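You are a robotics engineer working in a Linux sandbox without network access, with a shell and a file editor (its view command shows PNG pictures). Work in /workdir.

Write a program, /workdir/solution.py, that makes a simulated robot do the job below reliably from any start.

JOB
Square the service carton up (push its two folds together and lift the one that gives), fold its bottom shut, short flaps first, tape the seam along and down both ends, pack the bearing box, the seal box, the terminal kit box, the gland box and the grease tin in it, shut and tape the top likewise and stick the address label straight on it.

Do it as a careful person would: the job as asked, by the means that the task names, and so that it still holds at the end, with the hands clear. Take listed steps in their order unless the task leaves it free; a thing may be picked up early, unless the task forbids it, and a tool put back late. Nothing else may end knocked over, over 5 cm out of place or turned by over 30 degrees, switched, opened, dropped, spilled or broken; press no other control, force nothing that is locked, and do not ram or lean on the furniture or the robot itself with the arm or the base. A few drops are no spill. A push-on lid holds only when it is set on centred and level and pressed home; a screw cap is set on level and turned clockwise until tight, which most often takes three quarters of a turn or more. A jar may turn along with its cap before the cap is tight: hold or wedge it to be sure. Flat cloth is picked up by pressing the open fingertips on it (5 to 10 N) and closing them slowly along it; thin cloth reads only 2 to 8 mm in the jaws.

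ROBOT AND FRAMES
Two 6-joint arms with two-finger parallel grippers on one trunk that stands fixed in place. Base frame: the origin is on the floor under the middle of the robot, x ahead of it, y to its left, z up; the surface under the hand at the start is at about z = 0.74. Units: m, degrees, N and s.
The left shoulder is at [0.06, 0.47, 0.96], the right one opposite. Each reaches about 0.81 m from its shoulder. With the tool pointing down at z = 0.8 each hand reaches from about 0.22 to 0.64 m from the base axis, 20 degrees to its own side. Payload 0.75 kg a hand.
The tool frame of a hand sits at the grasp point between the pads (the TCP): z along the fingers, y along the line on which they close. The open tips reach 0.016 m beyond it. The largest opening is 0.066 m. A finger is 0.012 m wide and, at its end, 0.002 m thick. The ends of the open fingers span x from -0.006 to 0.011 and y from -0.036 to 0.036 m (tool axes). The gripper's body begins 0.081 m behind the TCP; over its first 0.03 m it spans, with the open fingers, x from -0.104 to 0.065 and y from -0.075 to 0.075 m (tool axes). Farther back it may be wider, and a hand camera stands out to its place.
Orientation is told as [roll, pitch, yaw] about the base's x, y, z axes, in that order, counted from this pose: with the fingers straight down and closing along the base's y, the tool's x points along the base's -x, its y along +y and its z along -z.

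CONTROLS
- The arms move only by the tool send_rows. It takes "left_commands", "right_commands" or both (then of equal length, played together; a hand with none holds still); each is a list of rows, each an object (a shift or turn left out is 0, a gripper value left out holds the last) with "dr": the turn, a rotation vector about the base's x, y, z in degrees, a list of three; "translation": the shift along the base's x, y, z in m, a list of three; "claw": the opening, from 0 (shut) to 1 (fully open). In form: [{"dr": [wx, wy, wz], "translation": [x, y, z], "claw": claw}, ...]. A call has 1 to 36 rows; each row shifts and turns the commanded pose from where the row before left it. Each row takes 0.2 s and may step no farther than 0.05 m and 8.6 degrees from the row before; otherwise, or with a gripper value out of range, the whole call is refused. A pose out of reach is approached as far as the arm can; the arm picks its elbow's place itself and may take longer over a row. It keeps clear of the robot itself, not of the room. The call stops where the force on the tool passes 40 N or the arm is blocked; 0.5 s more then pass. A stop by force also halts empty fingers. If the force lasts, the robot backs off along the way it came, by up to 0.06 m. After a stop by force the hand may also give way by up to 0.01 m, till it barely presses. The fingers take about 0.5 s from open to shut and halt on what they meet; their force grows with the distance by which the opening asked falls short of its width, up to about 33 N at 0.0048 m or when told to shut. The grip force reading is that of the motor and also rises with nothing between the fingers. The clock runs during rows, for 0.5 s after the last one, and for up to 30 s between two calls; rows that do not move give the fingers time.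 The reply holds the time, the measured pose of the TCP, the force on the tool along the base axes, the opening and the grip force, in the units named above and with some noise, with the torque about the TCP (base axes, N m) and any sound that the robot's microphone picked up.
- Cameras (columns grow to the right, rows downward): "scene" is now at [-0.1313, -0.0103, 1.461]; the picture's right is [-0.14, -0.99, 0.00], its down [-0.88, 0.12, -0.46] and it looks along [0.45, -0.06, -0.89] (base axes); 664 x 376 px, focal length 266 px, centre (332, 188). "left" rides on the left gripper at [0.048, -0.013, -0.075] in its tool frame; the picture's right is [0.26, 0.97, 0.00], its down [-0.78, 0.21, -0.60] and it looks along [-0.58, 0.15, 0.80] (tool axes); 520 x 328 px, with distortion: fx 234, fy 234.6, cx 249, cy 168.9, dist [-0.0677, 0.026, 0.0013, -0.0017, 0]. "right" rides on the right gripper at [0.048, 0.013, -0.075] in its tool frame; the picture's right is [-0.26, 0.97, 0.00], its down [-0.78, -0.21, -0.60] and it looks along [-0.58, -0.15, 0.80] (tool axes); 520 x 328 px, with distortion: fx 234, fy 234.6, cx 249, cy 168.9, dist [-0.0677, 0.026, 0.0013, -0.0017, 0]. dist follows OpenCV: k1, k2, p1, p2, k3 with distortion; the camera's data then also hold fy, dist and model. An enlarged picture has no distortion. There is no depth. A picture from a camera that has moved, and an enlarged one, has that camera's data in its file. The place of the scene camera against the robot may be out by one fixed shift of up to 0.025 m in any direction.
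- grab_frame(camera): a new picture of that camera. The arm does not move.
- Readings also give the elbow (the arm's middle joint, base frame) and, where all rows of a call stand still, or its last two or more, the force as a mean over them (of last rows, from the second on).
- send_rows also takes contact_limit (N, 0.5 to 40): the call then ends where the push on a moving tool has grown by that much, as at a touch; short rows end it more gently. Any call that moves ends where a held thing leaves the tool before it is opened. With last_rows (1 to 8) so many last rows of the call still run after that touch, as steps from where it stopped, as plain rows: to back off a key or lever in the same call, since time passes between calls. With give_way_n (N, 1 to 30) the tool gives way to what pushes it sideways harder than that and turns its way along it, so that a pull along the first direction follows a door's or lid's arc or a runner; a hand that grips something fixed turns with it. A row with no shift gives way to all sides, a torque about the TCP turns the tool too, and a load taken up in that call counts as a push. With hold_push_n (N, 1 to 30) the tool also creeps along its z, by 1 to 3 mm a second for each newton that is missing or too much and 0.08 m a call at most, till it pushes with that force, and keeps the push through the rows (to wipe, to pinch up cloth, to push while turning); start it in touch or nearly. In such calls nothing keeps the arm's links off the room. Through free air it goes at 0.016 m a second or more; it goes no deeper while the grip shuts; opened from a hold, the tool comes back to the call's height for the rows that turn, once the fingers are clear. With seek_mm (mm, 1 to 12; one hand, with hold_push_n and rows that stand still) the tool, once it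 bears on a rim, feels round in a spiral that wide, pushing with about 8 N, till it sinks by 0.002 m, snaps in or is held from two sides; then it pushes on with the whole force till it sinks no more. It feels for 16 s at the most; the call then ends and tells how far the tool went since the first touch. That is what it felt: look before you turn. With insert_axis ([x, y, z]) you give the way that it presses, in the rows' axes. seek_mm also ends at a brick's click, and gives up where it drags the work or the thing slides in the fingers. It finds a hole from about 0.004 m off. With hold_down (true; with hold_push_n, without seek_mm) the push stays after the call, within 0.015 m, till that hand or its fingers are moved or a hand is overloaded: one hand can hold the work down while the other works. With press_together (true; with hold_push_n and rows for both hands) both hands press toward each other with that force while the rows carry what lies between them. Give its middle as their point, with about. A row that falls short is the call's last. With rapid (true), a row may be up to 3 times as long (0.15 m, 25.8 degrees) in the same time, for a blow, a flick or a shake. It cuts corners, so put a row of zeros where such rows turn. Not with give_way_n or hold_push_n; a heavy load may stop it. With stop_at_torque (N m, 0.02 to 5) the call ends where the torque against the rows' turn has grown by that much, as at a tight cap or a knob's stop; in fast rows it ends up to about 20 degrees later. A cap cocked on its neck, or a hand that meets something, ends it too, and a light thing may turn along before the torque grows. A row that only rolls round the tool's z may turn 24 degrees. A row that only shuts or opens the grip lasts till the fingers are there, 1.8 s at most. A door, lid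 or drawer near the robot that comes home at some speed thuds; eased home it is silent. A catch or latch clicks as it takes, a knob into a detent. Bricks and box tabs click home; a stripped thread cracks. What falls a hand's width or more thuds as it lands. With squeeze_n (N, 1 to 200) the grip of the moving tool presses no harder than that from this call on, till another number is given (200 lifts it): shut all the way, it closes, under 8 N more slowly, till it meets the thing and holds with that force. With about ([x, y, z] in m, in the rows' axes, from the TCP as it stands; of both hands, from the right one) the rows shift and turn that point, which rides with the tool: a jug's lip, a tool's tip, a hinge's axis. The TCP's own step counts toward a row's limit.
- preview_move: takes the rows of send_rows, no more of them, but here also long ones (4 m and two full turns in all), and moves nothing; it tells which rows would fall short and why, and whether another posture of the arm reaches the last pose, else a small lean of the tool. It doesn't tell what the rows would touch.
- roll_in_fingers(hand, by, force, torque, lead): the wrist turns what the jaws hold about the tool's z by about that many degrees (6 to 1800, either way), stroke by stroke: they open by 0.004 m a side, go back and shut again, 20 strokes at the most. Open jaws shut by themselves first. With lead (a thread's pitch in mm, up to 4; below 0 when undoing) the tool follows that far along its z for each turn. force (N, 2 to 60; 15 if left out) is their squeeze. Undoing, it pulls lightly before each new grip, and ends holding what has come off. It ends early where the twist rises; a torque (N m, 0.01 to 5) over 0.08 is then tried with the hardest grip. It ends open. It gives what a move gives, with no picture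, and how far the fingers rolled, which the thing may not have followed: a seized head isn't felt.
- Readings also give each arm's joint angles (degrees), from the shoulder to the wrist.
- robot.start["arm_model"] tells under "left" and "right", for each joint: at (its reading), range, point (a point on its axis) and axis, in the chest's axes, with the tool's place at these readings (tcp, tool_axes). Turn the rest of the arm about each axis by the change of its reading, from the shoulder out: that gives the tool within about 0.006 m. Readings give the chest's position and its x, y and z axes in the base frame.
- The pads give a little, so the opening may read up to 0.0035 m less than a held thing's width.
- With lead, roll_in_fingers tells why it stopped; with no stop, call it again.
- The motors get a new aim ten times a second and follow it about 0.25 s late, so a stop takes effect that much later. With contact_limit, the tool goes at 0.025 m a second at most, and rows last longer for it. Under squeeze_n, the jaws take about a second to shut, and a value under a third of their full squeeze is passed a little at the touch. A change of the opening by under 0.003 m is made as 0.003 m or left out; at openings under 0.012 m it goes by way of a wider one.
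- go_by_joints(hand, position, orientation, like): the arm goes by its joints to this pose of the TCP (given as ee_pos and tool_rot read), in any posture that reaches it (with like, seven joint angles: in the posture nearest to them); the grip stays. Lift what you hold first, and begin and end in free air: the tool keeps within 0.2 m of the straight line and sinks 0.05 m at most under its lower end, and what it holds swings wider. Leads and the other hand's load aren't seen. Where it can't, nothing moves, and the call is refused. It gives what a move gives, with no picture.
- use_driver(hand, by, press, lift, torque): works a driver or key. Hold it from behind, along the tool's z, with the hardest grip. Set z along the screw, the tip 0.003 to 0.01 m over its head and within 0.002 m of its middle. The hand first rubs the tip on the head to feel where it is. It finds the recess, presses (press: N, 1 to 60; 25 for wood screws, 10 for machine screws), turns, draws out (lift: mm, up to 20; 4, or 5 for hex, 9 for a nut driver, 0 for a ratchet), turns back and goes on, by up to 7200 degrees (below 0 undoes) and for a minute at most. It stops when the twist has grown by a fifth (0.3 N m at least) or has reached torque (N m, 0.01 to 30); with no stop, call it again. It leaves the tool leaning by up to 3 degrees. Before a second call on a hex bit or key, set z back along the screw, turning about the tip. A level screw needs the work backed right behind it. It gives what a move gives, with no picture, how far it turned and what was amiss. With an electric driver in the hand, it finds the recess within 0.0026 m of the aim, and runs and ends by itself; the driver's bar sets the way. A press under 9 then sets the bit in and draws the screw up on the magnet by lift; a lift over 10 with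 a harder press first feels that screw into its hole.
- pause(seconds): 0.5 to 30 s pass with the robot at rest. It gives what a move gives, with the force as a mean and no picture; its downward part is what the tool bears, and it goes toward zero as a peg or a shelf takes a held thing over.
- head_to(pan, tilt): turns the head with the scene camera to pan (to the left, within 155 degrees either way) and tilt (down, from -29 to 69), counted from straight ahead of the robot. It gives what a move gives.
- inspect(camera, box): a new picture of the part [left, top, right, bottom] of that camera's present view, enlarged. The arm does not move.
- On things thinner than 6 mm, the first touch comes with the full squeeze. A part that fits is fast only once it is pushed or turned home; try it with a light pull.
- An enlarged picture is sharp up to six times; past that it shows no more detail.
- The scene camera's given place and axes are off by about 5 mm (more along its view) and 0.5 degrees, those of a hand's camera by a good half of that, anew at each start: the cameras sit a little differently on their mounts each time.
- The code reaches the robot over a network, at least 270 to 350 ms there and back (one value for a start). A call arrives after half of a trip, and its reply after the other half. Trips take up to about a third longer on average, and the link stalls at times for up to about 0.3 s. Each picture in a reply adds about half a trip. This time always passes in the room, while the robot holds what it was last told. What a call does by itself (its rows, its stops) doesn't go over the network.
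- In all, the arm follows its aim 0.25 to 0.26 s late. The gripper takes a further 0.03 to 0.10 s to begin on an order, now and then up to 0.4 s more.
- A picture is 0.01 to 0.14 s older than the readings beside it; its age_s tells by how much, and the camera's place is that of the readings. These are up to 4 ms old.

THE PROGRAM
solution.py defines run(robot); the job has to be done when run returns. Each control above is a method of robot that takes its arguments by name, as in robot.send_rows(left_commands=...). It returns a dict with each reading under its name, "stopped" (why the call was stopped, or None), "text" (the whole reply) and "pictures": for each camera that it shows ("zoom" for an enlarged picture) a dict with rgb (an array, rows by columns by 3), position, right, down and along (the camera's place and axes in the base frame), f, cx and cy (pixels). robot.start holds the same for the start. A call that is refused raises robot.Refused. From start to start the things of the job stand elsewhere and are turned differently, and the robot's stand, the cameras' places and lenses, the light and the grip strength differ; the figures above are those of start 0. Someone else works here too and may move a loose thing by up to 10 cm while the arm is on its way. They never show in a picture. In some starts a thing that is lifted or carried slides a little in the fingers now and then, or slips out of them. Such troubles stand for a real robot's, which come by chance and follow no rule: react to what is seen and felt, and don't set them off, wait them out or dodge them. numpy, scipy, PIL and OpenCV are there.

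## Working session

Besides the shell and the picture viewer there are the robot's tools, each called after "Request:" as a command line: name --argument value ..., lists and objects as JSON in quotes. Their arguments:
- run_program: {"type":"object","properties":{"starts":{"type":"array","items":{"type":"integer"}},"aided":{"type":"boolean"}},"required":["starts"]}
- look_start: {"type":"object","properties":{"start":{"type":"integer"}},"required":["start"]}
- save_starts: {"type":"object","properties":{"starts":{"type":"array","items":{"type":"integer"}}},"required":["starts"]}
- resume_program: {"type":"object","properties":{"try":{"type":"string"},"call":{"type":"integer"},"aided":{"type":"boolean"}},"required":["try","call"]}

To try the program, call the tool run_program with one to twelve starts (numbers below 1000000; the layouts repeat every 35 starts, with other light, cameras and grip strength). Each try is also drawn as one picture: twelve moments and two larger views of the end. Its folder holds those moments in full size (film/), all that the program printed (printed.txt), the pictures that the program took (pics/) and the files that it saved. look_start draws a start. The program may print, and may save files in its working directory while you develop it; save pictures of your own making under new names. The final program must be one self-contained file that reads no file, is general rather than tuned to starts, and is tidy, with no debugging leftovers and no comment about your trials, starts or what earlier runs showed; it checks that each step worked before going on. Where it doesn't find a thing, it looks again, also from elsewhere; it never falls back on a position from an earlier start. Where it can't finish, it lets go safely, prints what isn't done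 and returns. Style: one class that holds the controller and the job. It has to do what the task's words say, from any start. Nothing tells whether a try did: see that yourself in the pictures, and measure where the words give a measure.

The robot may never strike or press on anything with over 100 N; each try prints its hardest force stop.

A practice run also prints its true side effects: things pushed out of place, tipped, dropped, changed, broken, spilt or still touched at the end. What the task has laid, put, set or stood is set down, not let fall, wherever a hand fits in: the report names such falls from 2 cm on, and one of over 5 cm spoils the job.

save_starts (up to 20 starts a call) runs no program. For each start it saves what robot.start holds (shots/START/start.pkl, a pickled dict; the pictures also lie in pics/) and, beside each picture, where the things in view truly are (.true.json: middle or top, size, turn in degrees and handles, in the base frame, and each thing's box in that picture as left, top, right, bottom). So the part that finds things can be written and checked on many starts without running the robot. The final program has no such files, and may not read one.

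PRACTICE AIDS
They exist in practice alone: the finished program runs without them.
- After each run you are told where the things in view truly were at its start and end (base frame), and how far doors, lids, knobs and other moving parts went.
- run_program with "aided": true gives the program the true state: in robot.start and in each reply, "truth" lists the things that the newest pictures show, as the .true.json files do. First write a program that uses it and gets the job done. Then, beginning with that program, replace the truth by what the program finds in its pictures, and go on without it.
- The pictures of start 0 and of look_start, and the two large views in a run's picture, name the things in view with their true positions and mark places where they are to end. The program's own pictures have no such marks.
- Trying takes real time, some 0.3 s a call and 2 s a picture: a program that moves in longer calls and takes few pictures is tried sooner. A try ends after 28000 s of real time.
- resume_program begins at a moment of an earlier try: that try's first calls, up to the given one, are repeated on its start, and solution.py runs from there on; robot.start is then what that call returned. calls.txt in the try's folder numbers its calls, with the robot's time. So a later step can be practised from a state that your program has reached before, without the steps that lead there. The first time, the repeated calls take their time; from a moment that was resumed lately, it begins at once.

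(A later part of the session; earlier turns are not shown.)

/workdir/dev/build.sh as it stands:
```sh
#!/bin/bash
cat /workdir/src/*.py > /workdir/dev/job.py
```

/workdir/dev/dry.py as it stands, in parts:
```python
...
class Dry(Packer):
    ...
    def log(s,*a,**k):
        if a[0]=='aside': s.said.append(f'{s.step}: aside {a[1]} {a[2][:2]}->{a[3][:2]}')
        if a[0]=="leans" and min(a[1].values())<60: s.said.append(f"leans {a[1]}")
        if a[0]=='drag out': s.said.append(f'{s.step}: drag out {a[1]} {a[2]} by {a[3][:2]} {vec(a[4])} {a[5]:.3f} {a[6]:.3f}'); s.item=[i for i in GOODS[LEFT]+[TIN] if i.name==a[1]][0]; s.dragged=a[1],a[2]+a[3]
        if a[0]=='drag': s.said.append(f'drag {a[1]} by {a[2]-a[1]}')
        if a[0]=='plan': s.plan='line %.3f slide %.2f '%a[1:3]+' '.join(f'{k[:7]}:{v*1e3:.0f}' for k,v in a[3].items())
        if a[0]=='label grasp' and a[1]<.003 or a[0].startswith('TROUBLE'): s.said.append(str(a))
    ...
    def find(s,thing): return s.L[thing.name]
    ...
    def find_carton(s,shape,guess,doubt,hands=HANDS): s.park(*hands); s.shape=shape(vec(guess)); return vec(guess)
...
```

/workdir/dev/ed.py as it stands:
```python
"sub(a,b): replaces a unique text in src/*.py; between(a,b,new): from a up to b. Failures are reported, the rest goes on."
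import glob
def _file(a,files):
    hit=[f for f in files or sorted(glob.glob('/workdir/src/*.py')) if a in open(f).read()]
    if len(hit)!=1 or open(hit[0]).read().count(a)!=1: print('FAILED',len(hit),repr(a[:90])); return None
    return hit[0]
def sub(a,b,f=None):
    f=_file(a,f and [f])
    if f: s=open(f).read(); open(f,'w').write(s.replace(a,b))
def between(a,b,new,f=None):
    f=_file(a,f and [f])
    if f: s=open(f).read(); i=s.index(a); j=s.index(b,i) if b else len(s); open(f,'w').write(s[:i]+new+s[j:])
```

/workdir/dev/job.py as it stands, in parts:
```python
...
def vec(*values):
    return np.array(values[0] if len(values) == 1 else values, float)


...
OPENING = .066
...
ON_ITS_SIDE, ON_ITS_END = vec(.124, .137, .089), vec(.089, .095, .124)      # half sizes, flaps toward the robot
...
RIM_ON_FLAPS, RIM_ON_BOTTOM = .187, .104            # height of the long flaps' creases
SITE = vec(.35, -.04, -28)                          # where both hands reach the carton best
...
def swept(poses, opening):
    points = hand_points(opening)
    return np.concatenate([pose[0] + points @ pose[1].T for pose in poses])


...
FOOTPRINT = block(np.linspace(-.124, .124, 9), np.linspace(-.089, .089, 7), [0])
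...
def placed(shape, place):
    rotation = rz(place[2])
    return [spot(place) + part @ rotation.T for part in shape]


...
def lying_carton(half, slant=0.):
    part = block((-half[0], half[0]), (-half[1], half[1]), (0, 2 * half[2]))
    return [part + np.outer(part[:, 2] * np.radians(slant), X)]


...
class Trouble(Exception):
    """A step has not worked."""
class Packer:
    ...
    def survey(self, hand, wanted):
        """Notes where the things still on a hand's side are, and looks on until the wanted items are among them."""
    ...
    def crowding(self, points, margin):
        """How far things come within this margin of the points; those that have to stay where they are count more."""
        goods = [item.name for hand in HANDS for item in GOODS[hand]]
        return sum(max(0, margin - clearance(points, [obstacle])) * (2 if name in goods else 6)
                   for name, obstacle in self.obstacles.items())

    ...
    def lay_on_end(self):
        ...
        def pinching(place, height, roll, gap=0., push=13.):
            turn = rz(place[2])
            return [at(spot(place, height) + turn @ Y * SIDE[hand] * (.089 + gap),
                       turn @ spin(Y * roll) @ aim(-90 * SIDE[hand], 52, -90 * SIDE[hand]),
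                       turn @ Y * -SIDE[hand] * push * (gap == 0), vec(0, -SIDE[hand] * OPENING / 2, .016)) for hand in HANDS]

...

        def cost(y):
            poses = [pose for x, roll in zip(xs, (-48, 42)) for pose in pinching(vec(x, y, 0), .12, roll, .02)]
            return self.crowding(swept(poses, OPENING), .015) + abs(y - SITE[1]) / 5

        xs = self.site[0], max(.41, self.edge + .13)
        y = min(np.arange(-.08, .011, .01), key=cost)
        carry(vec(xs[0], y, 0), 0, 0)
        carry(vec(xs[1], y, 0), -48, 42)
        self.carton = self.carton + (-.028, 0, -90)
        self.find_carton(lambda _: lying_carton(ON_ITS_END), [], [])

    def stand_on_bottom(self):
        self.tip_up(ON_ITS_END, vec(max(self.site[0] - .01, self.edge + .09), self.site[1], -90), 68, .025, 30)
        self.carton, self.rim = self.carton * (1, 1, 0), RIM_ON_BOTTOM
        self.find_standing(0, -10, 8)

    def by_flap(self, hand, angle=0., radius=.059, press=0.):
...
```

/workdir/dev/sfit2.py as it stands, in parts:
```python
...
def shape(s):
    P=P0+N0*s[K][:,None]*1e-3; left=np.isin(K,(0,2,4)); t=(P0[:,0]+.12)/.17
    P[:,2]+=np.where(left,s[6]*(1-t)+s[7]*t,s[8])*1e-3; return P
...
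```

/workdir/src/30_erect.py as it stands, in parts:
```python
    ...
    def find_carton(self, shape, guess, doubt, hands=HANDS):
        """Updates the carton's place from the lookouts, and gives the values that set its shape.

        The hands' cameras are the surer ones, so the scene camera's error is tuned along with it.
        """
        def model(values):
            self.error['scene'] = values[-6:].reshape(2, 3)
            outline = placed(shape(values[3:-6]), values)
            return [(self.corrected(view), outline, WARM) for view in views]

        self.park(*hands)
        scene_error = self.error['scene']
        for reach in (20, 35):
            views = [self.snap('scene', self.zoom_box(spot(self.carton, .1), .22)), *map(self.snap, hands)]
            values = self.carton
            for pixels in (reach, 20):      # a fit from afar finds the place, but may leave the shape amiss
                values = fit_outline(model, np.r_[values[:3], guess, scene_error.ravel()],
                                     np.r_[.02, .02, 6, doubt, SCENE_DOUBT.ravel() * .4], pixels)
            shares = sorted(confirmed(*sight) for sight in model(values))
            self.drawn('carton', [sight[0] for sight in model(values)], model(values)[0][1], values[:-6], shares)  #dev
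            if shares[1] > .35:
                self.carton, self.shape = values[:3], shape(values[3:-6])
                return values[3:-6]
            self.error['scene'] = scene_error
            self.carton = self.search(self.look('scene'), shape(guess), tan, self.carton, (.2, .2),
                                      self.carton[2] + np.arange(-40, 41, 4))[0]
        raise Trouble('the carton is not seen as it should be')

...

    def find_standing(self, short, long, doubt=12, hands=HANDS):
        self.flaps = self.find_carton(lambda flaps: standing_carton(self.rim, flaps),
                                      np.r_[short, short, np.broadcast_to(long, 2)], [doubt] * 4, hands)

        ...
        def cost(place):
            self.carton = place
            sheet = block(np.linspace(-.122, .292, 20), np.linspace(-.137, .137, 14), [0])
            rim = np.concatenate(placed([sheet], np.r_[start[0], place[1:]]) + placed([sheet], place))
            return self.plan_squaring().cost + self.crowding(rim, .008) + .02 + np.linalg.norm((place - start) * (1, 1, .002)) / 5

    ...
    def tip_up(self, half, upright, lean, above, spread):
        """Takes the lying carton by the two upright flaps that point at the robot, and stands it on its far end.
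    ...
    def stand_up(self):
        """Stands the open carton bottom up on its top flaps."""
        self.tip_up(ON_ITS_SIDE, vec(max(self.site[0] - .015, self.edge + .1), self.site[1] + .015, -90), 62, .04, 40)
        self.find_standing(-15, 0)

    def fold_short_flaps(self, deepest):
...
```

```bash
cd /workdir && sed -n 110,235p src/30_erect.py; sed -n 340,440p src/30_erect.py
```

```text
            self.park(hand)
        self.carton, shares = self.fit_errors(place, views)
        self.edge = self.find_edge()
        self.log('calibrated', self.carton, self.edge, np.round(shares, 2), self.error)  #dev
        if shares[0] < .4 or np.median(shares) < .5:
            raise Trouble('the pictures of the flat carton do not agree')

    def backing(self, point, lean=8, force=ZERO):
        """The left hand's waypoint that has its shut fingers behind the left fold."""
        skew = (-86 - self.carton[2]) * (lean - 8) / 44
        return self.on_carton(point, spin(X * max(0, 16 - lean / 2)) @ aim(skew, lean), force)

    def squaring(self, stop, fold, angle, force, slid=0., lean=8, height=0., press=0., gap=0.):
        """Both hands' waypoints when the carton has opened by `angle`, from where they met its two folds."""
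        push, up_wall = -unit(X * .41 + swing(angle)) * force, vec(1 / np.tan(np.radians(angle)), 0, 1) * height
        return (self.backing(stop + X * (slid - gap) + up_wall, lean, -push * X * (gap == 0) - Z * 8 * (height == 0)),
                self.on_carton(fold + X * slid + swing(angle), aim(180, 20, 90), push - Z * press, PUSHING_PAD))

    def squaring_stages(self, slide):
        """On the way the carton is slid to the right, so that the left hand can lean away from the rising wall."""
        room = max(slide, .11)
        return [(42, 5), (48, 4, .01, 10, .004), (54, 4, .04, 18, .006), (64, 3, .08, 31, .009), (77, 3, .11, 44, .011),
                (86, 3, room, 52, .012), (88, 2.5, room, 52, .012, 12), (88, 2.5, room, 52, .016, 12, .012),
                (88, 2.5, room, 38, .07, 12, .012), (88, 2.5, room, 38, .07, 12), (88, 2.5, room, 38, .07),
                (88, 2.5, slide, 38, .07), (102, 2.5, slide, 38, .07), (102, 1, slide, 38, .07, 7)]

    def plan_squaring(self):
        """The best line to push the folds along and the way to slide the carton, with their cost and the space they take.

        On a line nearer to the robot the right hand's finger would slip between the flaps.
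        """
        plans, least = [], np.clip(self.carton[1] + .045, .02, .17)
        for line, slide in product((0, -.018, .018, .036), (least, min(least + .035, .17))):
            ways = list(zip(*(self.squaring(vec(-.13, line, 0), vec(.3, line, 0), *stage)
                              for stage in [(2, 0), *self.squaring_stages(slide)[1::2]])))
            wall = block([slide - .124], np.arange(-.136, .137, .017), np.arange(0, .125, .015))
            wall[:, 0] -= wall[:, 2] * 1.07
            space = np.r_[swept(ways[0], 0), swept(ways[1], .04), placed([wall], self.carton)[0]]
            strain = sum(max(self.strain(hand, pose) for pose in way) for hand, way in zip(HANDS, ways))
            strain += max(0, self.carton[2] + 82) / 100 + max(0, slide - self.carton[1] - .11)      # in standing it up
            cost = self.crowding(space, .012) + strain + (abs(line) + slide - least) / 10
            plans.append(Plan(cost, line, slide, space))
        return min(plans, key=lambda plan: plan.cost)

    def place_for_squaring(self):
        """Where the flat carton is best squared up: where it lies, unless that is cramped."""
        def cost(place):
            self.carton = place
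            sheet = block(np.linspace(-.122, .292, 20), np.linspace(-.137, .137, 14), [0])
            rim = np.concatenate(placed([sheet], np.r_[start[0], place[1:]]) + placed([sheet], place))
            return self.plan_squaring().cost + self.crowding(rim, .008) + .02 + np.linalg.norm((place - start) * (1, 1, .002)) / 5

        start, best = self.carton, self.plan_squaring().cost
        places = block(np.maximum(start[0] - vec(0, .03, .06), self.edge + .11), start[1] + vec(-.03, 0, .025, .05), (start[2], -90))
        costs = [cost(place) for place in places] if best > .035 else [best]
        self.carton = start
        return places[np.argmin(costs)] if min(costs) < best else start

    def drag_flat(self, end):
        """Slides the flat carton under one fingertip of each hand: first sideways, then toward the robot."""
        def on_top(place, height=0.):
            turn = rz(place[2])
            return [at(spot(place, .009 + height) + turn @ vec(.06 - .14 * SIDE[hand], -.03, 0),
                       turn @ aim(90 - 90 * SIDE[hand], 20, -90 * SIDE[hand]), -Z * 6 * (height == 0)) for hand in HANDS]

        self.travel(*on_top(self.carton, .08), claw=0)
        self.move(*on_top(self.carton, .015), speed=.06)
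        self.settle(*HANDS)
        self.move(*on_top(self.carton), rows=4)
        for place in (np.r_[self.carton[0], end[1:]], end):
            self.move(*on_top(place), speed=.02, turning=8)
        self.settle(*HANDS, rounds=1, along=(X, Y))
        self.move(*on_top(end, .08), speed=.05)
        self.carton = end
        self.find_again()

    def make_room(self):
        """Chooses where the work is to be done, and moves aside the goods that lie in its way."""
        for _ in range(8):
            self.survey(LEFT, GOODS[LEFT] + [LABEL])
            self.survey(RIGHT, GOODS[RIGHT])
            self.site = min(block([max(self.edge + .075, SITE[0])], (-.05, -.04, -.03, -.02), SITE[2:]),
                            key=lambda site: self.crowding(spot(site)[None], SWEEP + .004) + abs(site[1] - SITE[1]))
            spaces = [(spot(self.site)[None], SWEEP), (placed([FOOTPRINT], self.taping_place())[0], .012)]
            if self.lies_flat():
                if (place := self.place_for_squaring()) is not self.carton:
                    self.log('drag', self.carton, place)  #dev
                    self.drag_flat(place)
                    continue
                _, self.push_line, self.slide, space = self.plan_squaring()
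                self.log('plan', self.push_line, self.slide, {k: c for k, o in self.obstacles.items() if (c := clearance(space, [o])) < .02})  #dev
                spaces.append((space, .004))
            goods = [(hand, item) for hand in HANDS for item in GOODS[hand]
                     if any(clearance(points, [self.obstacles[item.name]]) < margin for points, margin in spaces)]
            self.log('site', self.site, [item.name for _, item in goods])  #dev
            if not goods:
                return
            self.put_aside(*goods[0])
        raise Trouble('there is no room for the carton')

    def square_up(self):
        """Pushes the two folds together, lifts the right one and takes it well past square, as the card springs back."""
        def beside_folds(height):
            return [shifted(pose, Z * height)
                    for pose in self.squaring(vec(-.13, self.push_line, 0), vec(.3, self.push_line, 0), 2, 0)]

        def opened(*stage):
            return self.squaring(stop, fold, *stage)

        def corner(angle, force=0., press=0.):
            return self.on_carton(fold + swing(angle) + vec(self.slide + .004, 0, -.002), spin(X * 20) @ aim(180, 6, 90),
                                  -X * force - Z * press, vec(0, -OPENING / 2, .016))

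        def span():
            return np.linalg.norm(self.carton_point(RIGHT, PUSHING_PAD) - self.carton_point(LEFT))

        self.travel(*beside_folds(.09), claw={LEFT: 1, RIGHT: .6}, rest=3)
        views = [self.look(hand) for hand in HANDS]
        self.carton, share = self.locate(self.shape, self.carton, views, doubt=(.005, .005, 1))
        self.drawn('carton', views, placed(self.shape, self.carton), self.carton, share)  #dev
        if share < .4:
            raise Trouble('the flat carton has been moved')
        u = rz(self.carton[2]) @ X
        self.move(*beside_folds(.08), claw={LEFT: 0}, rest=3)
        self.settle(*HANDS)
        self.lower(*HANDS, by=.055)
        self.travel(*(shifted(waypoint, Z * .06) for waypoint in flaps(-45)), claw=1)
        self.move(*flaps(-45))
        self.settle(*HANDS)
        for angle in (-30, -15, 0, 15, 30, 45, 60, 75, 90, 105, 120, (120 + deepest) / 2, deepest):
            self.move(*flaps(angle, np.interp(angle, (-30, 0, 90, 145), (0, 2.5, 3, 4.5))), speed=.05, rows=2)
            if angle in (90, 120): self.note('short', angle)  #dev
            if angle > 50:
                self.settle(*HANDS, along=[Y])      # the grippers only just pass between the long flaps
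        self.call('pause', seconds=20)
        self.note('short')  #dev
        for angle in (120, 90, 70, 50):
            self.move(*flaps(angle, 2 * (angle > 90)), speed=.08)
        self.shift(vec(0, .04, .07), vec(0, -.04, .07))

    def fold_short_bottom_flaps(self):
        self.fold_short_flaps(146)
        self.find_standing(90, 0, 5)

    def taping_place(self):
        """Where the right arm has reach to spare at both ends of the seam."""
        return vec(self.site[0], max(self.site[1] - .025, -.06), SITE[2] + 80 * (SITE[0] - self.site[0]))

    def turn_lengthwise(self):
        """Takes the carton by its front flap and turns it till the seam points away from the robot."""
        def holding(share, lift=0.):
            place = self.carton + (goal - self.carton) * share
            return at(spot(place, self.rim + .056 + lift) - rz(place[2]) @ Y * HALF_CARTON[1], aim(place[2], (place[2] - goal[2]) / 4))

        goal = self.taping_place()
        for _ in range(3):
            self.travel(right=holding(0, .05), claw=.7)
            self.settle(RIGHT)
            self.move(right=holding(0), speed=.06)
            self.grip(0, RIGHT)
            self.move(right=[holding(share, .004) for share in np.linspace(0, 1, 7)], speed=.05, turning=25)
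            self.move(right=holding(1))
            self.settle(RIGHT)
            self.grip(.6, RIGHT)
            self.move(right=holding(1, .06))
            self.carton = goal
            self.find_standing(90, 0, 5)
            if np.all(np.abs(self.carton - goal) < (.012, .015, 4)):
                return
        raise Trouble('the carton does not stay where it is put')

    def fold_long_flaps(self):
        """Folds one after the other, each while the other hand backs the carton up.

        A short flap that stands a little high jams one of them, until the other one has pressed it down.
        """
        rotations = {LEFT: aim(-90, 55), RIGHT: aim(90, 45)}

        def flap(hand, angle, radius=.066, gap=.004, push=0.):
            return self.on_flap(Y * SIDE[hand], angle, rotations[hand], radius, gap, push)

        def fold(hand, other, height):
            self.move(**{hand: flap(hand, 0, gap=.02), other: flap(other, 0, height, .022)})
            self.settle(*HANDS)
            for angle, push in ((0, 0), (15, 6), (30, 6), (50, 5), (70, 4), (86, 4)):
                self.move(**{hand: flap(hand, angle, push=push), other: flap(other, 0, height, .003, push * cos_sin(angle)[0])},
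                          speed=.04, rows=3)
                if angle in (30, 86): self.note('long', angle)  #dev
                if np.linalg.norm(self.lag(hand)) > .018:
                    break
            self.move(**{hand: [flap(hand, angle * share) for share in (.8, .45)] + [flap(hand, 0, gap=.02)],
                         other: flap(other, 0, height, .022)})
            return angle > 80

        self.travel(flap(LEFT, 0, .1, .06), flap(RIGHT, 0, .11, .06))
        folded = fold(LEFT, RIGHT, .025 if self.rim == RIM_ON_FLAPS else -.012)
        if not (fold(RIGHT, LEFT, -.012) and (folded or fold(LEFT, RIGHT, -.012))):
            raise Trouble('a long flap is jammed')
        self.move(flap(LEFT, 0, .1, .04), flap(RIGHT, 0, .1, .04), speed=.1)
        self.find_standing(90, 48)

    def hold_flaps(self):
        """Brings both long flaps down and leaves the left hand's fingers on them, one on each."""
        def left(angle, gap=.008, push=0.):
            return self.on_flap(Y, angle, aim(0, 40), .06, gap, push, vec(-.03, -OPENING / 2, 0))

        def right(angle, radius=.06, gap=.008, push=0.):
            return self.on_flap(-Y, angle, aim(90, 45), radius, gap, push, X * .07)

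        self.travel(shifted(left(45, .04), Z * .03), right(0, .1, .03), claw={LEFT: 1, RIGHT: .4})
        self.move(left(45, .04), right(45, gap=.02))
        self.settle(*HANDS)
        self.move(right=[right(angle, push=(angle - 30) / 10) for angle in (45, 60, 75, 90)], speed=.05)
        self.move([left(angle, push=(angle - 30) / 6) for angle in (45, 60, 75, 90)], speed=.05)
        self.move(right=[right(90, gap=.03), right(0, .1, .06)])
        self.settle(LEFT, along=[Y])
        self.note('held', self.carton_point(LEFT))  #dev
        shut, views = standing_carton(self.rim, [90] * 4), []
        for eye in placed([vec((.2, -.13, .13), (0, -.22, .2), (-.17, -.17, .17)) + Z * self.rim], self.carton)[0]:
            self.travel(right=facing(RIGHT, eye, spot(self.carton, self.rim - .02)), claw=1, rest=3)
            views.append(self.look(RIGHT))
        self.carton, share = self.locate(shut, self.carton, views, doubt=(.008, .008, 2))
        self.drawn('carton', views, placed(shut, self.carton), self.carton, [share, share])  #dev
        if share < .25:
            raise Trouble('the carton has been pushed away')
```

```bash
cd /workdir && sed -n 88,146p src/20_eyes.py; sed -n 1,62p src/40_tape.py | grep -n "def \|survey" ; grep -n "def check_tape" -A25 src/40_tape.py; grep -n "def put_gun_back" -A32 src/40_tape.py; grep -n "find_carton" dev/dry.py; grep -n "self.slant" src/*.py
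```

```text
        change, match = fit_print(view, item, lambda values: (spot(place + values, item.size[2]), rz(place[2] + values[2])),
                                  vec(.004, .004, 4))
        return place + change, match

    def locate(self, shape, guess, views, tint=WARM, reach=20, doubt=(.02, .02, 5)):
        place = fit_outline(lambda values: [(view, placed(shape, values), tint) for view in views], vec(guess), vec(doubt), reach)
        return place, max(confirmed(view, placed(shape, place), tint) for view in views)

    def find(self, thing):
        """A thing's place, from the scene camera; None if it is not seen."""
        place, match = self.search(self.look('scene'), thing.patch, thing.likeness, vec(.47, 0), (.33, .7), thing.yaws)
        view = self.zoom(placed([np.concatenate(thing.outline)], place)[0].mean(0), .17)
        place, share = self.locate(thing.outline, place, [view], thing.tint)
        self.drawn(thing.name, [view], placed(thing.outline, place), place, match, share)  #dev
        return place if match > .3 and share > .4 else None

    def side_views(self, hand, sought):
        """Pictures of a hand's side of the bench, each with the middle and half size of the part that it is to show.

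        The first is from the head. Then the hand looks where the things still sought were last seen, and all over.
        """
        self.park(hand)
        yield self.zoom(vec(.46, .3 * SIDE[hand], BENCH), .3), vec(.47, .3 * SIDE[hand]), (.28, .34)
        spread = vec([(.33, .15), (.58, .12), (.58, .42), (.33, .45), (.58, -.04)]) * (1, SIDE[hand])
        for x, y in [self.places[name][:2] for name in sought if name in self.places] + list(spread):
            eye = vec(x / 2 + .14, y / 2 + .2 * SIDE[hand], 1.1)
            self.travel(**{hand: self.above(hand, facing(hand, eye, vec(x, y, BENCH)))}, rest=3)
            yield self.look(hand, [120, 20, 380, 184]), vec(x, y), (.15, .15)
            yield self.look(hand), vec(x, y), (.24, .24)
        self.park(hand)

    def survey(self, hand, wanted):
        """Notes where the things still on a hand's side are, and looks on until the wanted items are among them."""
        items = [item for item in GOODS[hand] + [LABEL] * (hand == LEFT) if item.name not in self.packed]
        best = {item.name: (None, 0) for item in items}
        sought = [item.name for item in wanted if item.name in best]
        for count, (view, *part) in enumerate(self.side_views(hand, sought)):
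            for item in (item for item in items if item.name in best):
                place, match = best[item.name] = max(best[item.name], self.search_print(view, item, *part), key=lambda fit: fit[1])
                if match > max(.68, .78 - .0125 * count):
                    self.places[item.name] = best.pop(item.name)[0]
                    self.obstacles[item.name] = ((moved(place, y=.015), FEEDER) if item is LABEL else
                                                 (place, item.size, item.size[0] / 2 * (item is TIN)))
                self.seen(item.name, match, place)  #dev
            if count == 0:
                self.survey_tools(hand, view)
            sought[:] = [name for name in sought if name in best]
            if not sought:
                return
        raise Trouble(' and '.join(f'the {name}' for name in sought) + ' cannot be seen')

    def survey_tools(self, hand, view):
        place, match = self.search(view, SPARE_ROLL.patch, SPARE_ROLL.likeness, vec(.47, .57 * SIDE[hand] - .05), (.2, .2), [0])
        if match > .4:
            self.obstacles[f'{hand} {SPARE_ROLL.name}'] = place, vec(.108, .108, .048), .054
        if hand == RIGHT and (place := self.find(GUN)) is not None:
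            self.obstacles['roll on the gun'] = moved(place, -.105, .06), vec(.11, .11, .058), .055
            self.obstacles[GUN.name] = moved(place, -.142, .02), vec(.31, .05, .055)

4:    def with_gun(self, point, rotation, force=ZERO, part=ROLLER):
9:    def over_gun(self, place, height=.07):
11:        def over(skew, roll, height):
19:    def gun_raising(self, place, lift=0.):
29:    def by_handle(self, place, height=.07):
32:    def slide_gun(self, by):
46:    def room_at_gun(self, place):
51:    def free_gun(self):
53:        def cost(by):
210:    def check_tape(self):
211-        """Looks for the tape's deeper colour all along the seam, and down both ends."""
212-        def blueness(view, path, ws):
213-            colours = sample(view['rgb'], project(view, vec([placed([path + Y * w], self.carton)[0] for w in ws])))
214-            return np.nanmedian(colours[..., 2] / (colours[..., 0] + 1), 0)
215-
216-        self.find_standing(90, 90, 3)
217-        top = block(np.arange(-.11, .111, .02), [0], [self.rim + .002])
218-        near, far = (block([u], [0], self.rim - vec(.013, .03, .046)) for u in (-.124, .124))
219-        front = self.zoom(spot(self.carton, self.rim), .16)
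220-        eye, target = placed([vec([(.23, -.13, self.rim + .11), far[1]])], self.carton)[0]
221-        self.travel(right=facing(RIGHT, eye, target), rest=3)
222-        parts = [blueness(view, path, np.linspace(-.012, .012, 7)) / blueness(view, path, (-.06, -.05, -.04, .04, .05, .06))
223-                 for view, path in ((self.look(RIGHT), far), (front, top), (front, near))]
224-        self.park(RIGHT)
225-        self.log('tape', np.concatenate(parts))  #dev
226-        if np.concatenate(parts).max() > .85 or np.abs(np.diff(parts[1])).max() > .2:
227-            raise Trouble('the tape has a gap')
121:    def put_gun_back(self):
122-        self.flip_wrist(RIGHT)
123-        upright, *on_bench = self.gun_raising(self.gun_home, .012)[::-1]
124-        self.travel(right=upright)
125-        self.move(right=on_bench[0], turning=25)
126-        self.load[RIGHT] = 2, ZERO
127-        self.move(right=on_bench[1:], turning=25)
128-        self.load[RIGHT], self.working_point[RIGHT] = (0, ZERO), ZERO
129-        self.shift(right=-Z * .005, speed=.03)
130-        self.grip(.6, RIGHT)
131-        self.move(right=self.over_gun(self.gun_home))
132-        self.flip_wrist(RIGHT)
133-        self.park(RIGHT)
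134-        place, wanted = self.find(GUN), self.gun_home - self.gun_slid
135-        if np.linalg.norm(by := gun_shift(self.gun_home if place is None else place, wanted)) > .025:
136-            self.slide_gun(by)
137-        self.gun_in_hand, self.gun_slid = None, ZERO
138-
139-    def tape_seam(self):
140-        """Rolls the tape up the far end, along the seam and down the near end, and cuts it there."""
141-        turn, end = rz(self.carton[2]), .124 + ROLLER_RADIUS
142-
143-        def roller(u, height, pitch, force=ZERO, by=ZERO):
144-            point = spot(self.carton, self.rim + .002) + turn @ (vec(u, 0, height) + by)
145-            return self.with_gun(point, gun_rotation(self.carton[2], pitch), turn @ force)
146-
147-        def roll(way, station, force, depth=0.):
148-            swerve = Y * way[0] * .003          # against the gun's, as it is pushed
149-            self.move(right=roller(*station, way * force, way * depth + swerve), speed=.03, turning=15, rows=3, rest=2)
150-            self.settle(RIGHT, rounds=1, along=(Y, Z) if way[0] else [Y])
151-            self.roller('roll', depth, self.roller_push(turn @ way))  #dev
152-            if np.abs(self.lag(RIGHT) @ turn).max() > .019:
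153-                raise Trouble('the roller is not where it should be')
65:    def find_carton(s,shape,guess,doubt,hands=HANDS): s.park(*hands); s.shape=shape(vec(guess)); return vec(guess)
src/10_arms.py:19:        self.carton, self.shape, self.rim, self.flaps, self.slant = None, flat_carton(), RIM_ON_FLAPS, None, 0
src/30_erect.py:276:        self.slant, = self.find_carton(lambda slant: lying_carton(ON_ITS_SIDE, *slant), [8], [10])
src/30_erect.py:277:        if abs(self.slant) > 30:
src/30_erect.py:308:        approach = 0, .03, .07, self.slant
src/30_erect.py:312:        both((0, 0, .06, self.slant))
src/30_erect.py:314:        both((0, 0, 0, self.slant), speed=.06)
src/30_erect.py:326:        self.carton, self.slant = upright, 0
```

```bash
cd /workdir && cp -r src /tmp/src_v2 && PYTHONPATH=dev python3 - <<'E'
from ed import *
sub("""        def cost(y):
            poses = [pose for x, roll in zip(xs, (-48, 42)) for pose in pinching(vec(x, y, 0), .12, roll, .02)]
            return self.crowding(swept(poses, OPENING), .015) + abs(y - SITE[1]) / 5

        xs = self.site[0], max(.41, self.edge + .13)
        y = min(np.arange(-.08, .011, .01), key=cost)
""", """        def cost(y):
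            poses = [pose for x, roll in zip(xs, (-48, 42)) for pose in pinching(vec(x, y, 0), .12, roll, .02)]
            ground = np.concatenate([placed([FOOTPRINT], vec(x, y, 0))[0] for x in xs])
            return self.crowding(swept(poses, OPENING), .012) + self.crowding(ground, .02) + abs(y - SITE[1]) / 5

        for hand in HANDS:
            self.survey(hand, [])
        xs = self.site[0], max(.41, self.edge + .13)
        y = min(np.arange(-.08, .031, .01), key=cost)
        self.log('roll at', y, np.round([cost(y) for y in np.arange(-.08, .031, .01)], 3))  #dev
""")
sub("""        self.carton = self.carton + (-.028, 0, -90)
        self.find_carton(lambda _: lying_carton(ON_ITS_END), [], [])
""", """        self.find_tipped(self.carton + (-.028, 0, -90), lambda: self.find_carton(lambda _: lying_carton(ON_ITS_END), [], []))
""")
sub("""        self.tip_up(ON_ITS_END, vec(max(self.site[0] - .01, self.edge + .09), self.site[1], -90), 68, .025, 30)
        self.carton, self.rim = self.carton * (1, 1, 0), RIM_ON_BOTTOM
        self.find_standing(0, -10, 8)
""", """        place, self.rim = vec(max(self.site[0] - .01, self.edge + .09), self.site[1], 0), RIM_ON_BOTTOM
        self.tip_up(ON_ITS_END, place - (0, 0, 90), 68, .025, 30)
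        self.find_tipped(place, lambda: self.find_standing(0, -10, 8))
""")
sub("""        self.carton, self.slant = upright, 0
""", "")
sub("""        self.tip_up(ON_ITS_SIDE, vec(max(self.site[0] - .015, self.edge + .1), self.site[1] + .015, -90), 62, .04, 40)
        self.find_standing(-15, 0)
""", """        place = vec(max(self.site[0] - .015, self.edge + .1), self.site[1] + .015, -90)
        self.tip_up(ON_ITS_SIDE, place, 62, .04, 40)
        self.find_tipped(place, lambda: self.find_standing(-15, 0))
        self.slant = 0
""")
sub("""                self.carton, self.shape = values[:3], shape(values[3:-6])
                return values[3:-6]
""", """                self.carton, self.shape, self.match = values[:3], shape(values[3:-6]), shares[1]
                return values[3:-6]
""")
sub("""    def find_standing(self, short, long, doubt=12, hands=HANDS):
""", """    def find_tipped(self, place, find):
        \"\"\"Finds the carton at the place that it has been tipped over to. In doubt, it is also looked for as it was before.\"\"\"
        def sighting(place, shape, find):
            self.carton, self.shape, self.match = place, shape, 0
            with suppress(Trouble):
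                find()
            return self.match, self.carton, self.shape

        before = self.carton, self.shape
        tipped = sighting(place, self.shape, find)
        self.log('tipped', tipped[0])  #dev
        if tipped[0] < .45 and sighting(*before, self.find_again)[0] >= tipped[0]:
            raise Trouble('the carton has not been tipped over')
        self.match, self.carton, self.shape = tipped

    def find_standing(self, short, long, doubt=12, hands=HANDS):
""")
E
sed -n 8,32p src/10_arms.py; sed -n 60,70p dev/dry.py; grep -n "def find_carton" -B1 -A3 src/30_erect.py
```

```text
        self.goal = {hand: shifted(self.read_pose(hand)) for hand in HANDS}
        self.command = {hand: self.read_pose(hand) for hand in HANDS}
        self.last_way = {hand: np.zeros(6) for hand in HANDS}
        self.trim = {hand: np.zeros(6) for hand in HANDS}
        self.load = {hand: (0, ZERO) for hand in HANDS}
        self.working_point = {hand: ZERO for hand in HANDS}
        self.bend = {hand: 1 for hand in HANDS}
        self.picked_at = {hand: None for hand in HANDS}
        self.jolted = set()         # hands whose command is known only roughly, after a stop
        self.heard = ''
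        self.overview = None
        self.carton, self.shape, self.rim, self.flaps, self.slant = None, flat_carton(), RIM_ON_FLAPS, None, 0
        self.edge, self.site, self.push_line, self.slide = 0, SITE, 0, 0
        self.gun_home, self.gun_in_hand, self.gun_slid = None, None, ZERO
        self.places, self.packed, self.missed, self.in_hand, self.label_skew = {}, [], [], None, 0
        self.obstacles = {'platform': (ZERO, PLATFORM)}

    # ---- The arms: soft joints with friction, which read a few degrees wrong ----

    def call(self, control, **arguments):
        try:
            reply = getattr(self.robot, control)(**arguments)
        except self.robot.Refused as refusal:
            raise Trouble(f'{control} was refused: {refusal}')
        self.reading.update(reply)
                if len(pts):
                    c={k:clearance(pts,[o]) for k,o in synth.obstacles(s.L).items() if k not in s.packed+['poster'] and not(s.item and k==s.item.name and ('pack' in s.step or 'room' in s.step)) and not(k[:3]=='gun' and ('gun' in s.step or s.step[:4]=='tape')) and not(k=='feeder' and 'take_label' in s.step)}
                    c['poster']=poster(pts,s.L['poster'])
                    for k,v in c.items(): s.near[s.step,h,k]=min(s.near.get((s.step,h,k),9),v)
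            s.goal[h],s.last_way[h],s.command[h]=ticks[-1][h]
    def find_carton(s,shape,guess,doubt,hands=HANDS): s.park(*hands); s.shape=shape(vec(guess)); return vec(guess)
    def calibrate(s):
        s.carton,s.edge=s.L['c'],max(.222,s.L['nominal'][0]-.195)
        for h in HANDS: s.goal[h]=s.lookout(h)
    def lag(s,h): return rz(s.carton[2])@X*-.007 if s.step.startswith('square') else ZERO
def one(a):
38-
39:    def find_carton(self, shape, guess, doubt, hands=HANDS):
40-        """Updates the carton's place from the lookouts, and gives the values that set its shape.
41-
42-        The hands' cameras are the surer ones, so the scene camera's error is tuned along with it.
```

```bash
cd /workdir && PYTHONPATH=dev python3 - <<'E'
from ed import *
sub("""        self.edge, self.site, self.push_line, self.slide = 0, SITE, 0, 0
""", """        self.edge, self.site, self.push_line, self.slide = 0, SITE, 0, 0
        self.match = 0              # how much of the carton's outline was seen when it was last found
""")
E
sed -i 's/s.park(\*hands); s.shape=shape(vec(guess)); return vec(guess)/s.park(*hands); s.shape=shape(vec(guess)); s.match=1; return vec(guess)/' dev/dry.py
sed -n 1,40p dev/go.py; python3 dev/go.py -l 15; ls runs | tail -3
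```

```text
"""go.py [try first_step [max_call]] [-l last_step] [-x extra.py]: writes solution.py; with a try, finds the call to resume from."""
import sys,os,subprocess
sys.path.insert(0,'/workdir/dev'); import harness
a=sys.argv[1:]; opt=lambda k,d:(a.pop(a.index(k)+1),a.remove(k))[0] if k in a else d
last=int(opt('-l',99)); extra=opt('-x',None); show=opt('-s',None)
subprocess.run('/workdir/dev/build.sh'); src=open('/workdir/dev/job.py').read()+open('/workdir/dev/wrap.py').read()+(open(extra).read() if extra else '')
rep=None; first=upto=0
if a:
    rep=os.path.basename(harness.rundir(a[0])); first=int(a[1]); g={'__name__':'x'}; exec(compile(src,'solution','exec'),g)
    if show: g['Dev'].out=sys.stdout; g['Dev'].folder='/workdir/dev/fits'; os.makedirs('/workdir/dev/fits',exist_ok=True)
    try: g['drive'](None,rep,first,int(a[2]) if len(a)>2 else 10**9,last,quiet=int(show or 0)); upto=g['drive'].R.n
    except harness.Mismatch as m: upto=m.args[0]; print(m.args)
    except AttributeError as e:
        if 'NoneType' not in str(e): raise
        upto=int(a[2])
    print('resume',rep,upto)
else: compile(src,'solution','exec')
if not show: open('/workdir/solution.py','w').write(src+f"\n\ndef run(robot):\n    Dev.out=open('dbg.txt','w'); drive(robot,{rep!r},{first},{upto},{last})\n")
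122_start33
122_start34
123_start33
```

Request:
run_program --starts '[33,34]' --aided true

```text
start 33: the program ran to its end; ended at 1017 s after 518 calls; force stops 0; side effects: sp carton front top is still touched; picture: runs/124_start33/film.png
truly, at the start (base frame, m): service carton middle [0.411, 0.134, 0.742], turned -90.0 degrees; bearing box middle [0.284, 0.513, 0.757], turned 11.0 degrees; service carton inside top [0.367, 0.134, 0.828], turned -90.0 degrees; seal box middle [0.303, 0.311, 0.752], turned 12.0 degrees; terminal kit box middle [0.433, 0.379, 0.758], turned 60.0 degrees; gland box middle [0.398, 0.476, 0.756], turned 77.0 degrees; grease tin middle [0.258, -0.205, 0.758], turned -100.0 degrees; address label middle [0.56, 0.359, 0.815], turned -111.0 degrees; service carton back bottom flap middle [0.317, -0.036, 0.752], turned to 0.0 degrees (shut 90.0, open 0.0); service carton front bottom flap middle [0.318, 0.134, 0.742], turned to 0.0 degrees (shut 90.0, open 0.0); service carton left bottom flap middle [0.321, 0.169, 0.749], turned to 0.0 degrees (shut 90.0, open 0.0); service carton back wall middle [0.411, -0.036, 0.752], turned to 178.0 degrees (shut 90.0, open 0.0); service carton left wall middle [0.411, 0.169, 0.749], turned to 2.0 degrees (shut 90.0, open 0.0); service carton back top flap middle [0.505, -0.036, 0.752], turned to 0.0 degrees (shut 90.0, open 0.0); parcel tape roll middle [0.44, 0.615, 0.764], turned -90.0 degrees; service carton front top flap middle [0.505, 0.134, 0.742], turned to 0.0 degrees (shut 90.0, open 0.0)
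truly, at the end (base frame, m): service carton middle [0.394, -0.09, 0.792], turned -155.0 degrees; bearing box middle [0.284, 0.513, 0.757], turned 11.0 degrees; service carton inside top [0.357, -0.011, 0.748], turned -155.0 degrees; seal box middle [0.303, 0.311, 0.752], turned 12.0 degrees; terminal kit box middle [0.433, 0.379, 0.758], turned 60.0 degrees; gland box middle [0.398, 0.476, 0.756], turned 77.0 degrees; grease tin middle [0.258, -0.205, 0.758], turned -100.0 degrees; address label middle [0.56, 0.359, 0.815], turned -111.0 degrees; service carton front top flap middle [0.407, -0.117, 0.875], turned to -42.9 degrees (shut 90.0, open 0.0); service carton back top flap middle [0.313, 0.069, 0.886], turned to -6.4 degrees (shut 90.0, open 0.0); service carton right top flap middle [0.245, -0.064, 0.882], turned to 1.4 degrees (shut 90.0, open 0.0); red tape gun middle [0.453, -0.24, 0.769], turned 18.0 degrees; service carton left top flap middle [0.465, 0.039, 0.882], turned to -0.1 degrees (shut 90.0, open 0.0); service carton front bottom flap middle [0.376, -0.051, 0.742], turned to 90.0 degrees (shut 90.0, open 0.0); service carton back wall middle [0.315, 0.065, 0.793], turned to 92.1 degrees (shut 90.0, open 0.0); service carton left wall middle [0.465, 0.039, 0.792], turned to 87.9 degrees (shut 90.0, open 0.0)
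truly, parts that move: service carton back bottom flap turns from 90 (shut) to 0 (open) degrees: 0 at the start, 0 to 90.4 on the way, 90 at the end; service carton front bottom flap turns from 90 (shut) to 0 (open) degrees: 0 at the start, -0.2 to 90.3 on the way, 90 at the end; service carton left bottom flap turns from 90 (shut) to 0 (open) degrees: 0 at the start, -39.6 to 152 on the way, 89.8 at the end; service carton back wall turns from 90 (shut) to 0 (open) degrees: 178 at the start, 45 to 178 on the way, 92.1 at the end; service carton left wall turns from 90 (shut) to 0 (open) degrees: 2 at the start, 2 to 135 on the way, 87.9 at the end; service carton back top flap turns from 90 (shut) to 0 (open) degrees: 0 at the start, -27.6 to 3.7 on the way, -6.4 at the end; service carton front top flap turns from 90 (shut) to 0 (open) degrees: 0 at the start, -73.4 to 5.3 on the way, -42.9 at the end; service carton left top flap turns from 90 (shut) to 0 (open) degrees: 0 at the start, -0.1 to 0 on the way, -0.1 at the end
TROUBLE 14 stand_on_bottom the carton has not been tipped over
END 16

start 34: the program ran to its end; ended at 950 s after 476 calls; force stops 0; side effects: sp carton front top is still touched; picture: runs/124_start34/film.png
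truly, at the start (base frame, m): service carton middle [0.445, 0.026, 0.742], turned -81.0 degrees; bearing box middle [0.337, 0.224, 0.757], turned -116.0 degrees; service carton inside top [0.401, 0.019, 0.828], turned -81.0 degrees; seal box middle [0.311, 0.338, 0.752], turned -3.0 degrees; terminal kit box middle [0.477, 0.365, 0.758], turned 80.0 degrees; gland box middle [0.466, 0.24, 0.756], turned -66.0 degrees; grease tin middle [0.325, -0.289, 0.758], turned -103.0 degrees; address label middle [0.578, 0.283, 0.815], turned -85.0 degrees; service carton back bottom flap middle [0.378, -0.157, 0.752], turned to 0.0 degrees (shut 90.0, open 0.0); service carton front bottom flap middle [0.353, 0.011, 0.742], turned to 0.0 degrees (shut 90.0, open 0.0); service carton back wall middle [0.471, -0.142, 0.752], turned to 178.0 degrees (shut 90.0, open 0.0); service carton left bottom flap middle [0.351, 0.047, 0.749], turned to 0.0 degrees (shut 90.0, open 0.0); service carton left wall middle [0.44, 0.06, 0.749], turned to 2.0 degrees (shut 90.0, open 0.0); service carton back top flap middle [0.564, -0.128, 0.752], turned to 0.0 degrees (shut 90.0, open 0.0); service carton front top flap middle [0.538, 0.04, 0.742], turned to 0.0 degrees (shut 90.0, open 0.0); service carton left top flap middle [0.529, 0.074, 0.749], turned to 0.0 degrees (shut 90.0, open 0.0)
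truly, at the end (base frame, m): service carton middle [0.393, -0.086, 0.792], turned -155.0 degrees; bearing box middle [0.337, 0.224, 0.757], turned -116.0 degrees; service carton inside top [0.357, -0.007, 0.748], turned -155.0 degrees; seal box middle [0.311, 0.338, 0.752], turned -3.0 degrees; terminal kit box middle [0.477, 0.365, 0.758], turned 80.0 degrees; gland box middle [0.466, 0.24, 0.756], turned -66.0 degrees; grease tin middle [0.325, -0.289, 0.758], turned -103.0 degrees; address label middle [0.578, 0.283, 0.815], turned -85.0 degrees; service carton front top flap middle [0.406, -0.112, 0.875], turned to -42.3 degrees (shut 90.0, open 0.0); service carton back top flap middle [0.312, 0.074, 0.886], turned to -7.6 degrees (shut 90.0, open 0.0); service carton right top flap middle [0.244, -0.06, 0.882], turned to 0.1 degrees (shut 90.0, open 0.0); service carton left top flap middle [0.465, 0.043, 0.882], turned to -0.0 degrees (shut 90.0, open 0.0); service carton back wall middle [0.315, 0.069, 0.793], turned to 92.3 degrees (shut 90.0, open 0.0); service carton front bottom flap middle [0.375, -0.047, 0.742], turned to 90.0 degrees (shut 90.0, open 0.0); service carton left wall middle [0.465, 0.043, 0.793], turned to 87.7 degrees (shut 90.0, open 0.0); service carton left bottom flap middle [0.426, 0.023, 0.746], turned to 89.7 degrees (shut 90.0, open 0.0)
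truly, parts that move: service carton back bottom flap turns from 90 (shut) to 0 (open) degrees: 0 at the start, 0 to 90.3 on the way, 90 at the end; service carton front bottom flap turns from 90 (shut) to 0 (open) degrees: 0 at the start, -0.3 to 90.3 on the way, 90 at the end; service carton back wall turns from 90 (shut) to 0 (open) degrees: 178 at the start, 45 to 178 on the way, 92.3 at the end; service carton left bottom flap turns from 90 (shut) to 0 (open) degrees: 0 at the start, -40 to 151.2 on the way, 89.7 at the end; service carton left wall turns from 90 (shut) to 0 (open) degrees: 2 at the start, 2 to 135 on the way, 87.7 at the end; service carton back top flap turns from 90 (shut) to 0 (open) degrees: 0 at the start, -28.9 to 3.3 on the way, -7.6 at the end; service carton front top flap turns from 90 (shut) to 0 (open) degrees: 0 at the start, -71.8 to 1.9 on the way, -42.3 at the end; service carton left top flap turns from 90 (shut) to 0 (open) degrees: 0 at the start, 0 to 0 on the way, -0 at the end
END 16
```

```bash
cd /workdir; grep -n "roll at\|tipped\|TROUBLE\|^carton\|STEP\|step" runs/124_start33/dbg.txt | cut -c1-260 | tail -32; grep -n "roll at\|tipped\|TROUBLE" runs/124_start34/dbg.txt | cut -c1-200
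```

```text
1:[0] STEP 0 calibrate t 0
4:[48] STEP 1 make_room t 139.4
8:[54] STEP 2 square_up t 157.2
19:[123] STEP 3 make_room t 269.6
22:[129] STEP 4 stand_up t 284.4
27:[148] tipped 588m
28:[148] STEP 5 fold_short_bottom_flaps t 325.2
33:[186] STEP 6 turn_lengthwise t 394.3
36:[214] STEP 7 fold_long_flaps t 452.8
42:[244] STEP 8 hold_flaps t 497.5
45:[260] STEP 9 take_gun t 530.8
51:[282] STEP 10 tape_seam t 583.2
100:[368] STEP 11 put_gun_back t 708
102:[381] STEP 12 check_tape t 743.7
105:[389] STEP 13 lay_on_end t 755.2
113:[395] roll at -40m [180m 99m 36m 21m 19m 57m 59m 61m 63m 65m 67m 51m]
119:[423] tipped 410m
121:[427] STEP 14 stand_on_bottom t 840.9
126:[446] tipped 386m
128:[450] TROUBLE the carton has not been tipped over [1553 906]
129:[451] STEP 14 stand_on_bottom t 880.3
136:[486] tipped 588m
137:[486] STEP 15 open_front_flap t 932.4
44:[164] tipped 590m
128:[398] roll at -60m [8m 6m 4m 17m 15m 17m 19m 21m 23m 29m 37m 45m]
134:[426] tipped 583m
140:[445] tipped 800m
```

```bash
cd /workdir && sed -n 103,140p runs/124_start33/dbg.txt | cut -c1-420; ls runs/124_start33/ runs/124_start33/film | head -60
```

```text
[385] carton [353m -54m -27.8 90 89.9 89.2 89.1] [560m 706m 759m] | [353m -54m 921m -28 90] bb=90 bt=2 fb=90 lb=92 rb=92 rw=88
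[389] tape [613m 640m 634m 604m 622m 604m 596m 599m 557m 542m 530m 515m 503m 487m 456m 257m 455m 437m]
[389] STEP 13 lay_on_end t 755.2
[391]   seen bearing box 913m [279m 524m 11.5] [284m 513m 757m 11 0]
[391]   seen seal box 922m [296m 320m 12.5] [303m 311m 752m 12 0]
[391]   seen terminal kit box 886m [429m 388m 59.4] [433m 379m 758m 60 0]
[391]   seen gland box 867m [394m 486m 76.5] [398m 476m 756m 77 0]
[391]   seen address label 875m [559m 368m 248.5] [560m 359m 815m -111 0]
[393]   seen grease tin 954m [249m -203m 79] [258m -205m 758m -100 0]
[395] tape gun [595m -245m 17.1] 548m 677m | [453m -240m 769m 18 0]
[395] roll at -40m [180m 99m 36m 21m 19m 57m 59m 61m 63m 65m 67m 51m]
[402] lifted | lag -1 -1 -3; 0 0 1; | [351m -42m 934m -1000m 90] bb=90 bt=1 fb=90 lb=92 rb=92 rw=88
[406] down | lag 0 -0 -5; -2 1 -0; | [351m -43m 922m 0 89] bb=90 bt=1 fb=90 lb=92 rb=92 rw=88
[414] lifted | lag 4 1 1; 0 2 -1; | [410m -43m 987m 1 90] bb=90 fb=90 lb=92 rb=92 rw=88
[418] down | lag -0 4 -7; -6 4 -3; | [473m -41m 873m -137 88] bb=90 fb=90 lb=91 rb=91 rw=88
[423] carton [386m -36m -89.2] [368m 410m 623m] | [474m -42m 866m 91 88] bb=90 fb=90 lb=91 rb=91 rw=88
[423] tipped 410m
[427] carton [417m -35m 1.7] [165m 354m 387m] | [474m -42m 866m 91 88] bb=90 fb=90 lb=91 rb=91 rw=88
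[427] STEP 14 stand_on_bottom t 840.9
[427] leans left:68 right:68
[436] gripped 2m 2m | lag 0 -1 1; -2 2 1; | [474m -42m 866m 91 88] bb=90 bt=-1 fb=90 ft=-2 lb=91 rb=91 rw=88
[439] stood 2m 2m | lag 8 8 -2; 3 -4 -1; | [338m -44m 774m -180 94] bb=90 bt=-25 fb=90 ft=-32 lb=90 rb=91 rw=88
[446] carton [370m 3m 3.4 936m -1.6 -10.7 -10.2] [288m 386m 691m] | [408m 3m 748m -177 90] bb=90 bt=-11 fb=90 ft=-14 lb=90 rb=91 rw=88
[446] tipped 386m
[450] carton [373m 3m -86.7] [139m 403m 439m] | [408m 3m 748m -177 90] bb=90 bt=-11 fb=90 ft=-14 lb=90 rb=91 rw=88
[450] TROUBLE the carton has not been tipped over [1553 906]
[451] STEP 14 stand_on_bottom t 880.3
[463] carton [374m 4m -86.2] [271m 403m 439m] | [408m 3m 748m -177 90] bb=90 bt=-11 fb=90 ft=-14 lb=90 rb=91 rw=88
[463] leans left:68 right:68
[472] gripped 0 0 | lag -0 0 -0; -0 -1 1; | [439m 7m 748m -178 90] bb=90 bt=-11 fb=90 ft=-14 lb=90 rb=90 rt=2 rw=88
[475] stood 0 0 | lag 2 -1 -4; 0 -0 1; | [439m 7m 748m -178 90] bb=90 bt=-12 fb=90 ft=-14 lb=90 rb=90 rt=2 rw=88
[482] carton [337m -20m -5.7 2.3 -1.4 -15.4 -4.3] [43m 67m 79m] | [431m 52m 748m 176 90] bb=90 bt=-12 fb=90 ft=-14 lb=90 rb=90 rt=1 rw=88
[486] carton [424m 55m -4 4.7 1.4 -14.3 -11.4] [526m 588m 715m] | [431m 52m 748m 176 90] bb=90 bt=-12 fb=90 ft=-14 lb=90 rb=90 rt=1 rw=88
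[486] tipped 588m
[486] STEP 15 open_front_flap t 932.4
[492] tape gun [598m -245m 17.4] 724m 938m | [453m -240m 769m 18 0]
[492] packing site [350m -10m 25]
[503] gripped 2m 2m | lag -1 0 0; -0 0 -2; | [431m 52m 748m 176 90] bb=90 bt=-11 fb=90 ft=-14 lb=90 rb=90 rt=1 rw=88
runs/124_start33/:
calls.txt
check.pkl
dbg.txt
film
film.png
fit_0054_tape.png
fit_0057_carton.png
fit_0123_carton.png
fit_0129_tape.png
fit_0148_carton.png
fit_0186_carton.png
fit_0201_carton.png
fit_0214_carton.png
fit_0244_carton.png
fit_0260_carton.png
fit_0263_tape.png
fit_0267_tape.png
fit_0270_tape.png
fit_0282_tape.png
fit_0285_tape.png
fit_0299_tape.png
fit_0320_tape.png
fit_0336_tape.png
fit_0342_tape.png
fit_0366_tape.png
fit_0381_tape.png
fit_0385_carton.png
fit_0395_tape.png
fit_0423_carton.png
fit_0427_carton.png
fit_0446_carton.png
fit_0450_carton.png
fit_0463_carton.png
fit_0482_carton.png
fit_0486_carton.png
fit_0492_tape.png
log.pkl
pics
printed.txt
solution.py

runs/124_start33/film:
00_0s.png
01_36s.png
02_101s.png
03_157s.png
04_212s.png
05_288s.png
06_453s.png
07_573s.png
08_712s.png
09_818s.png
10_935s.png
11_1017s.png
```

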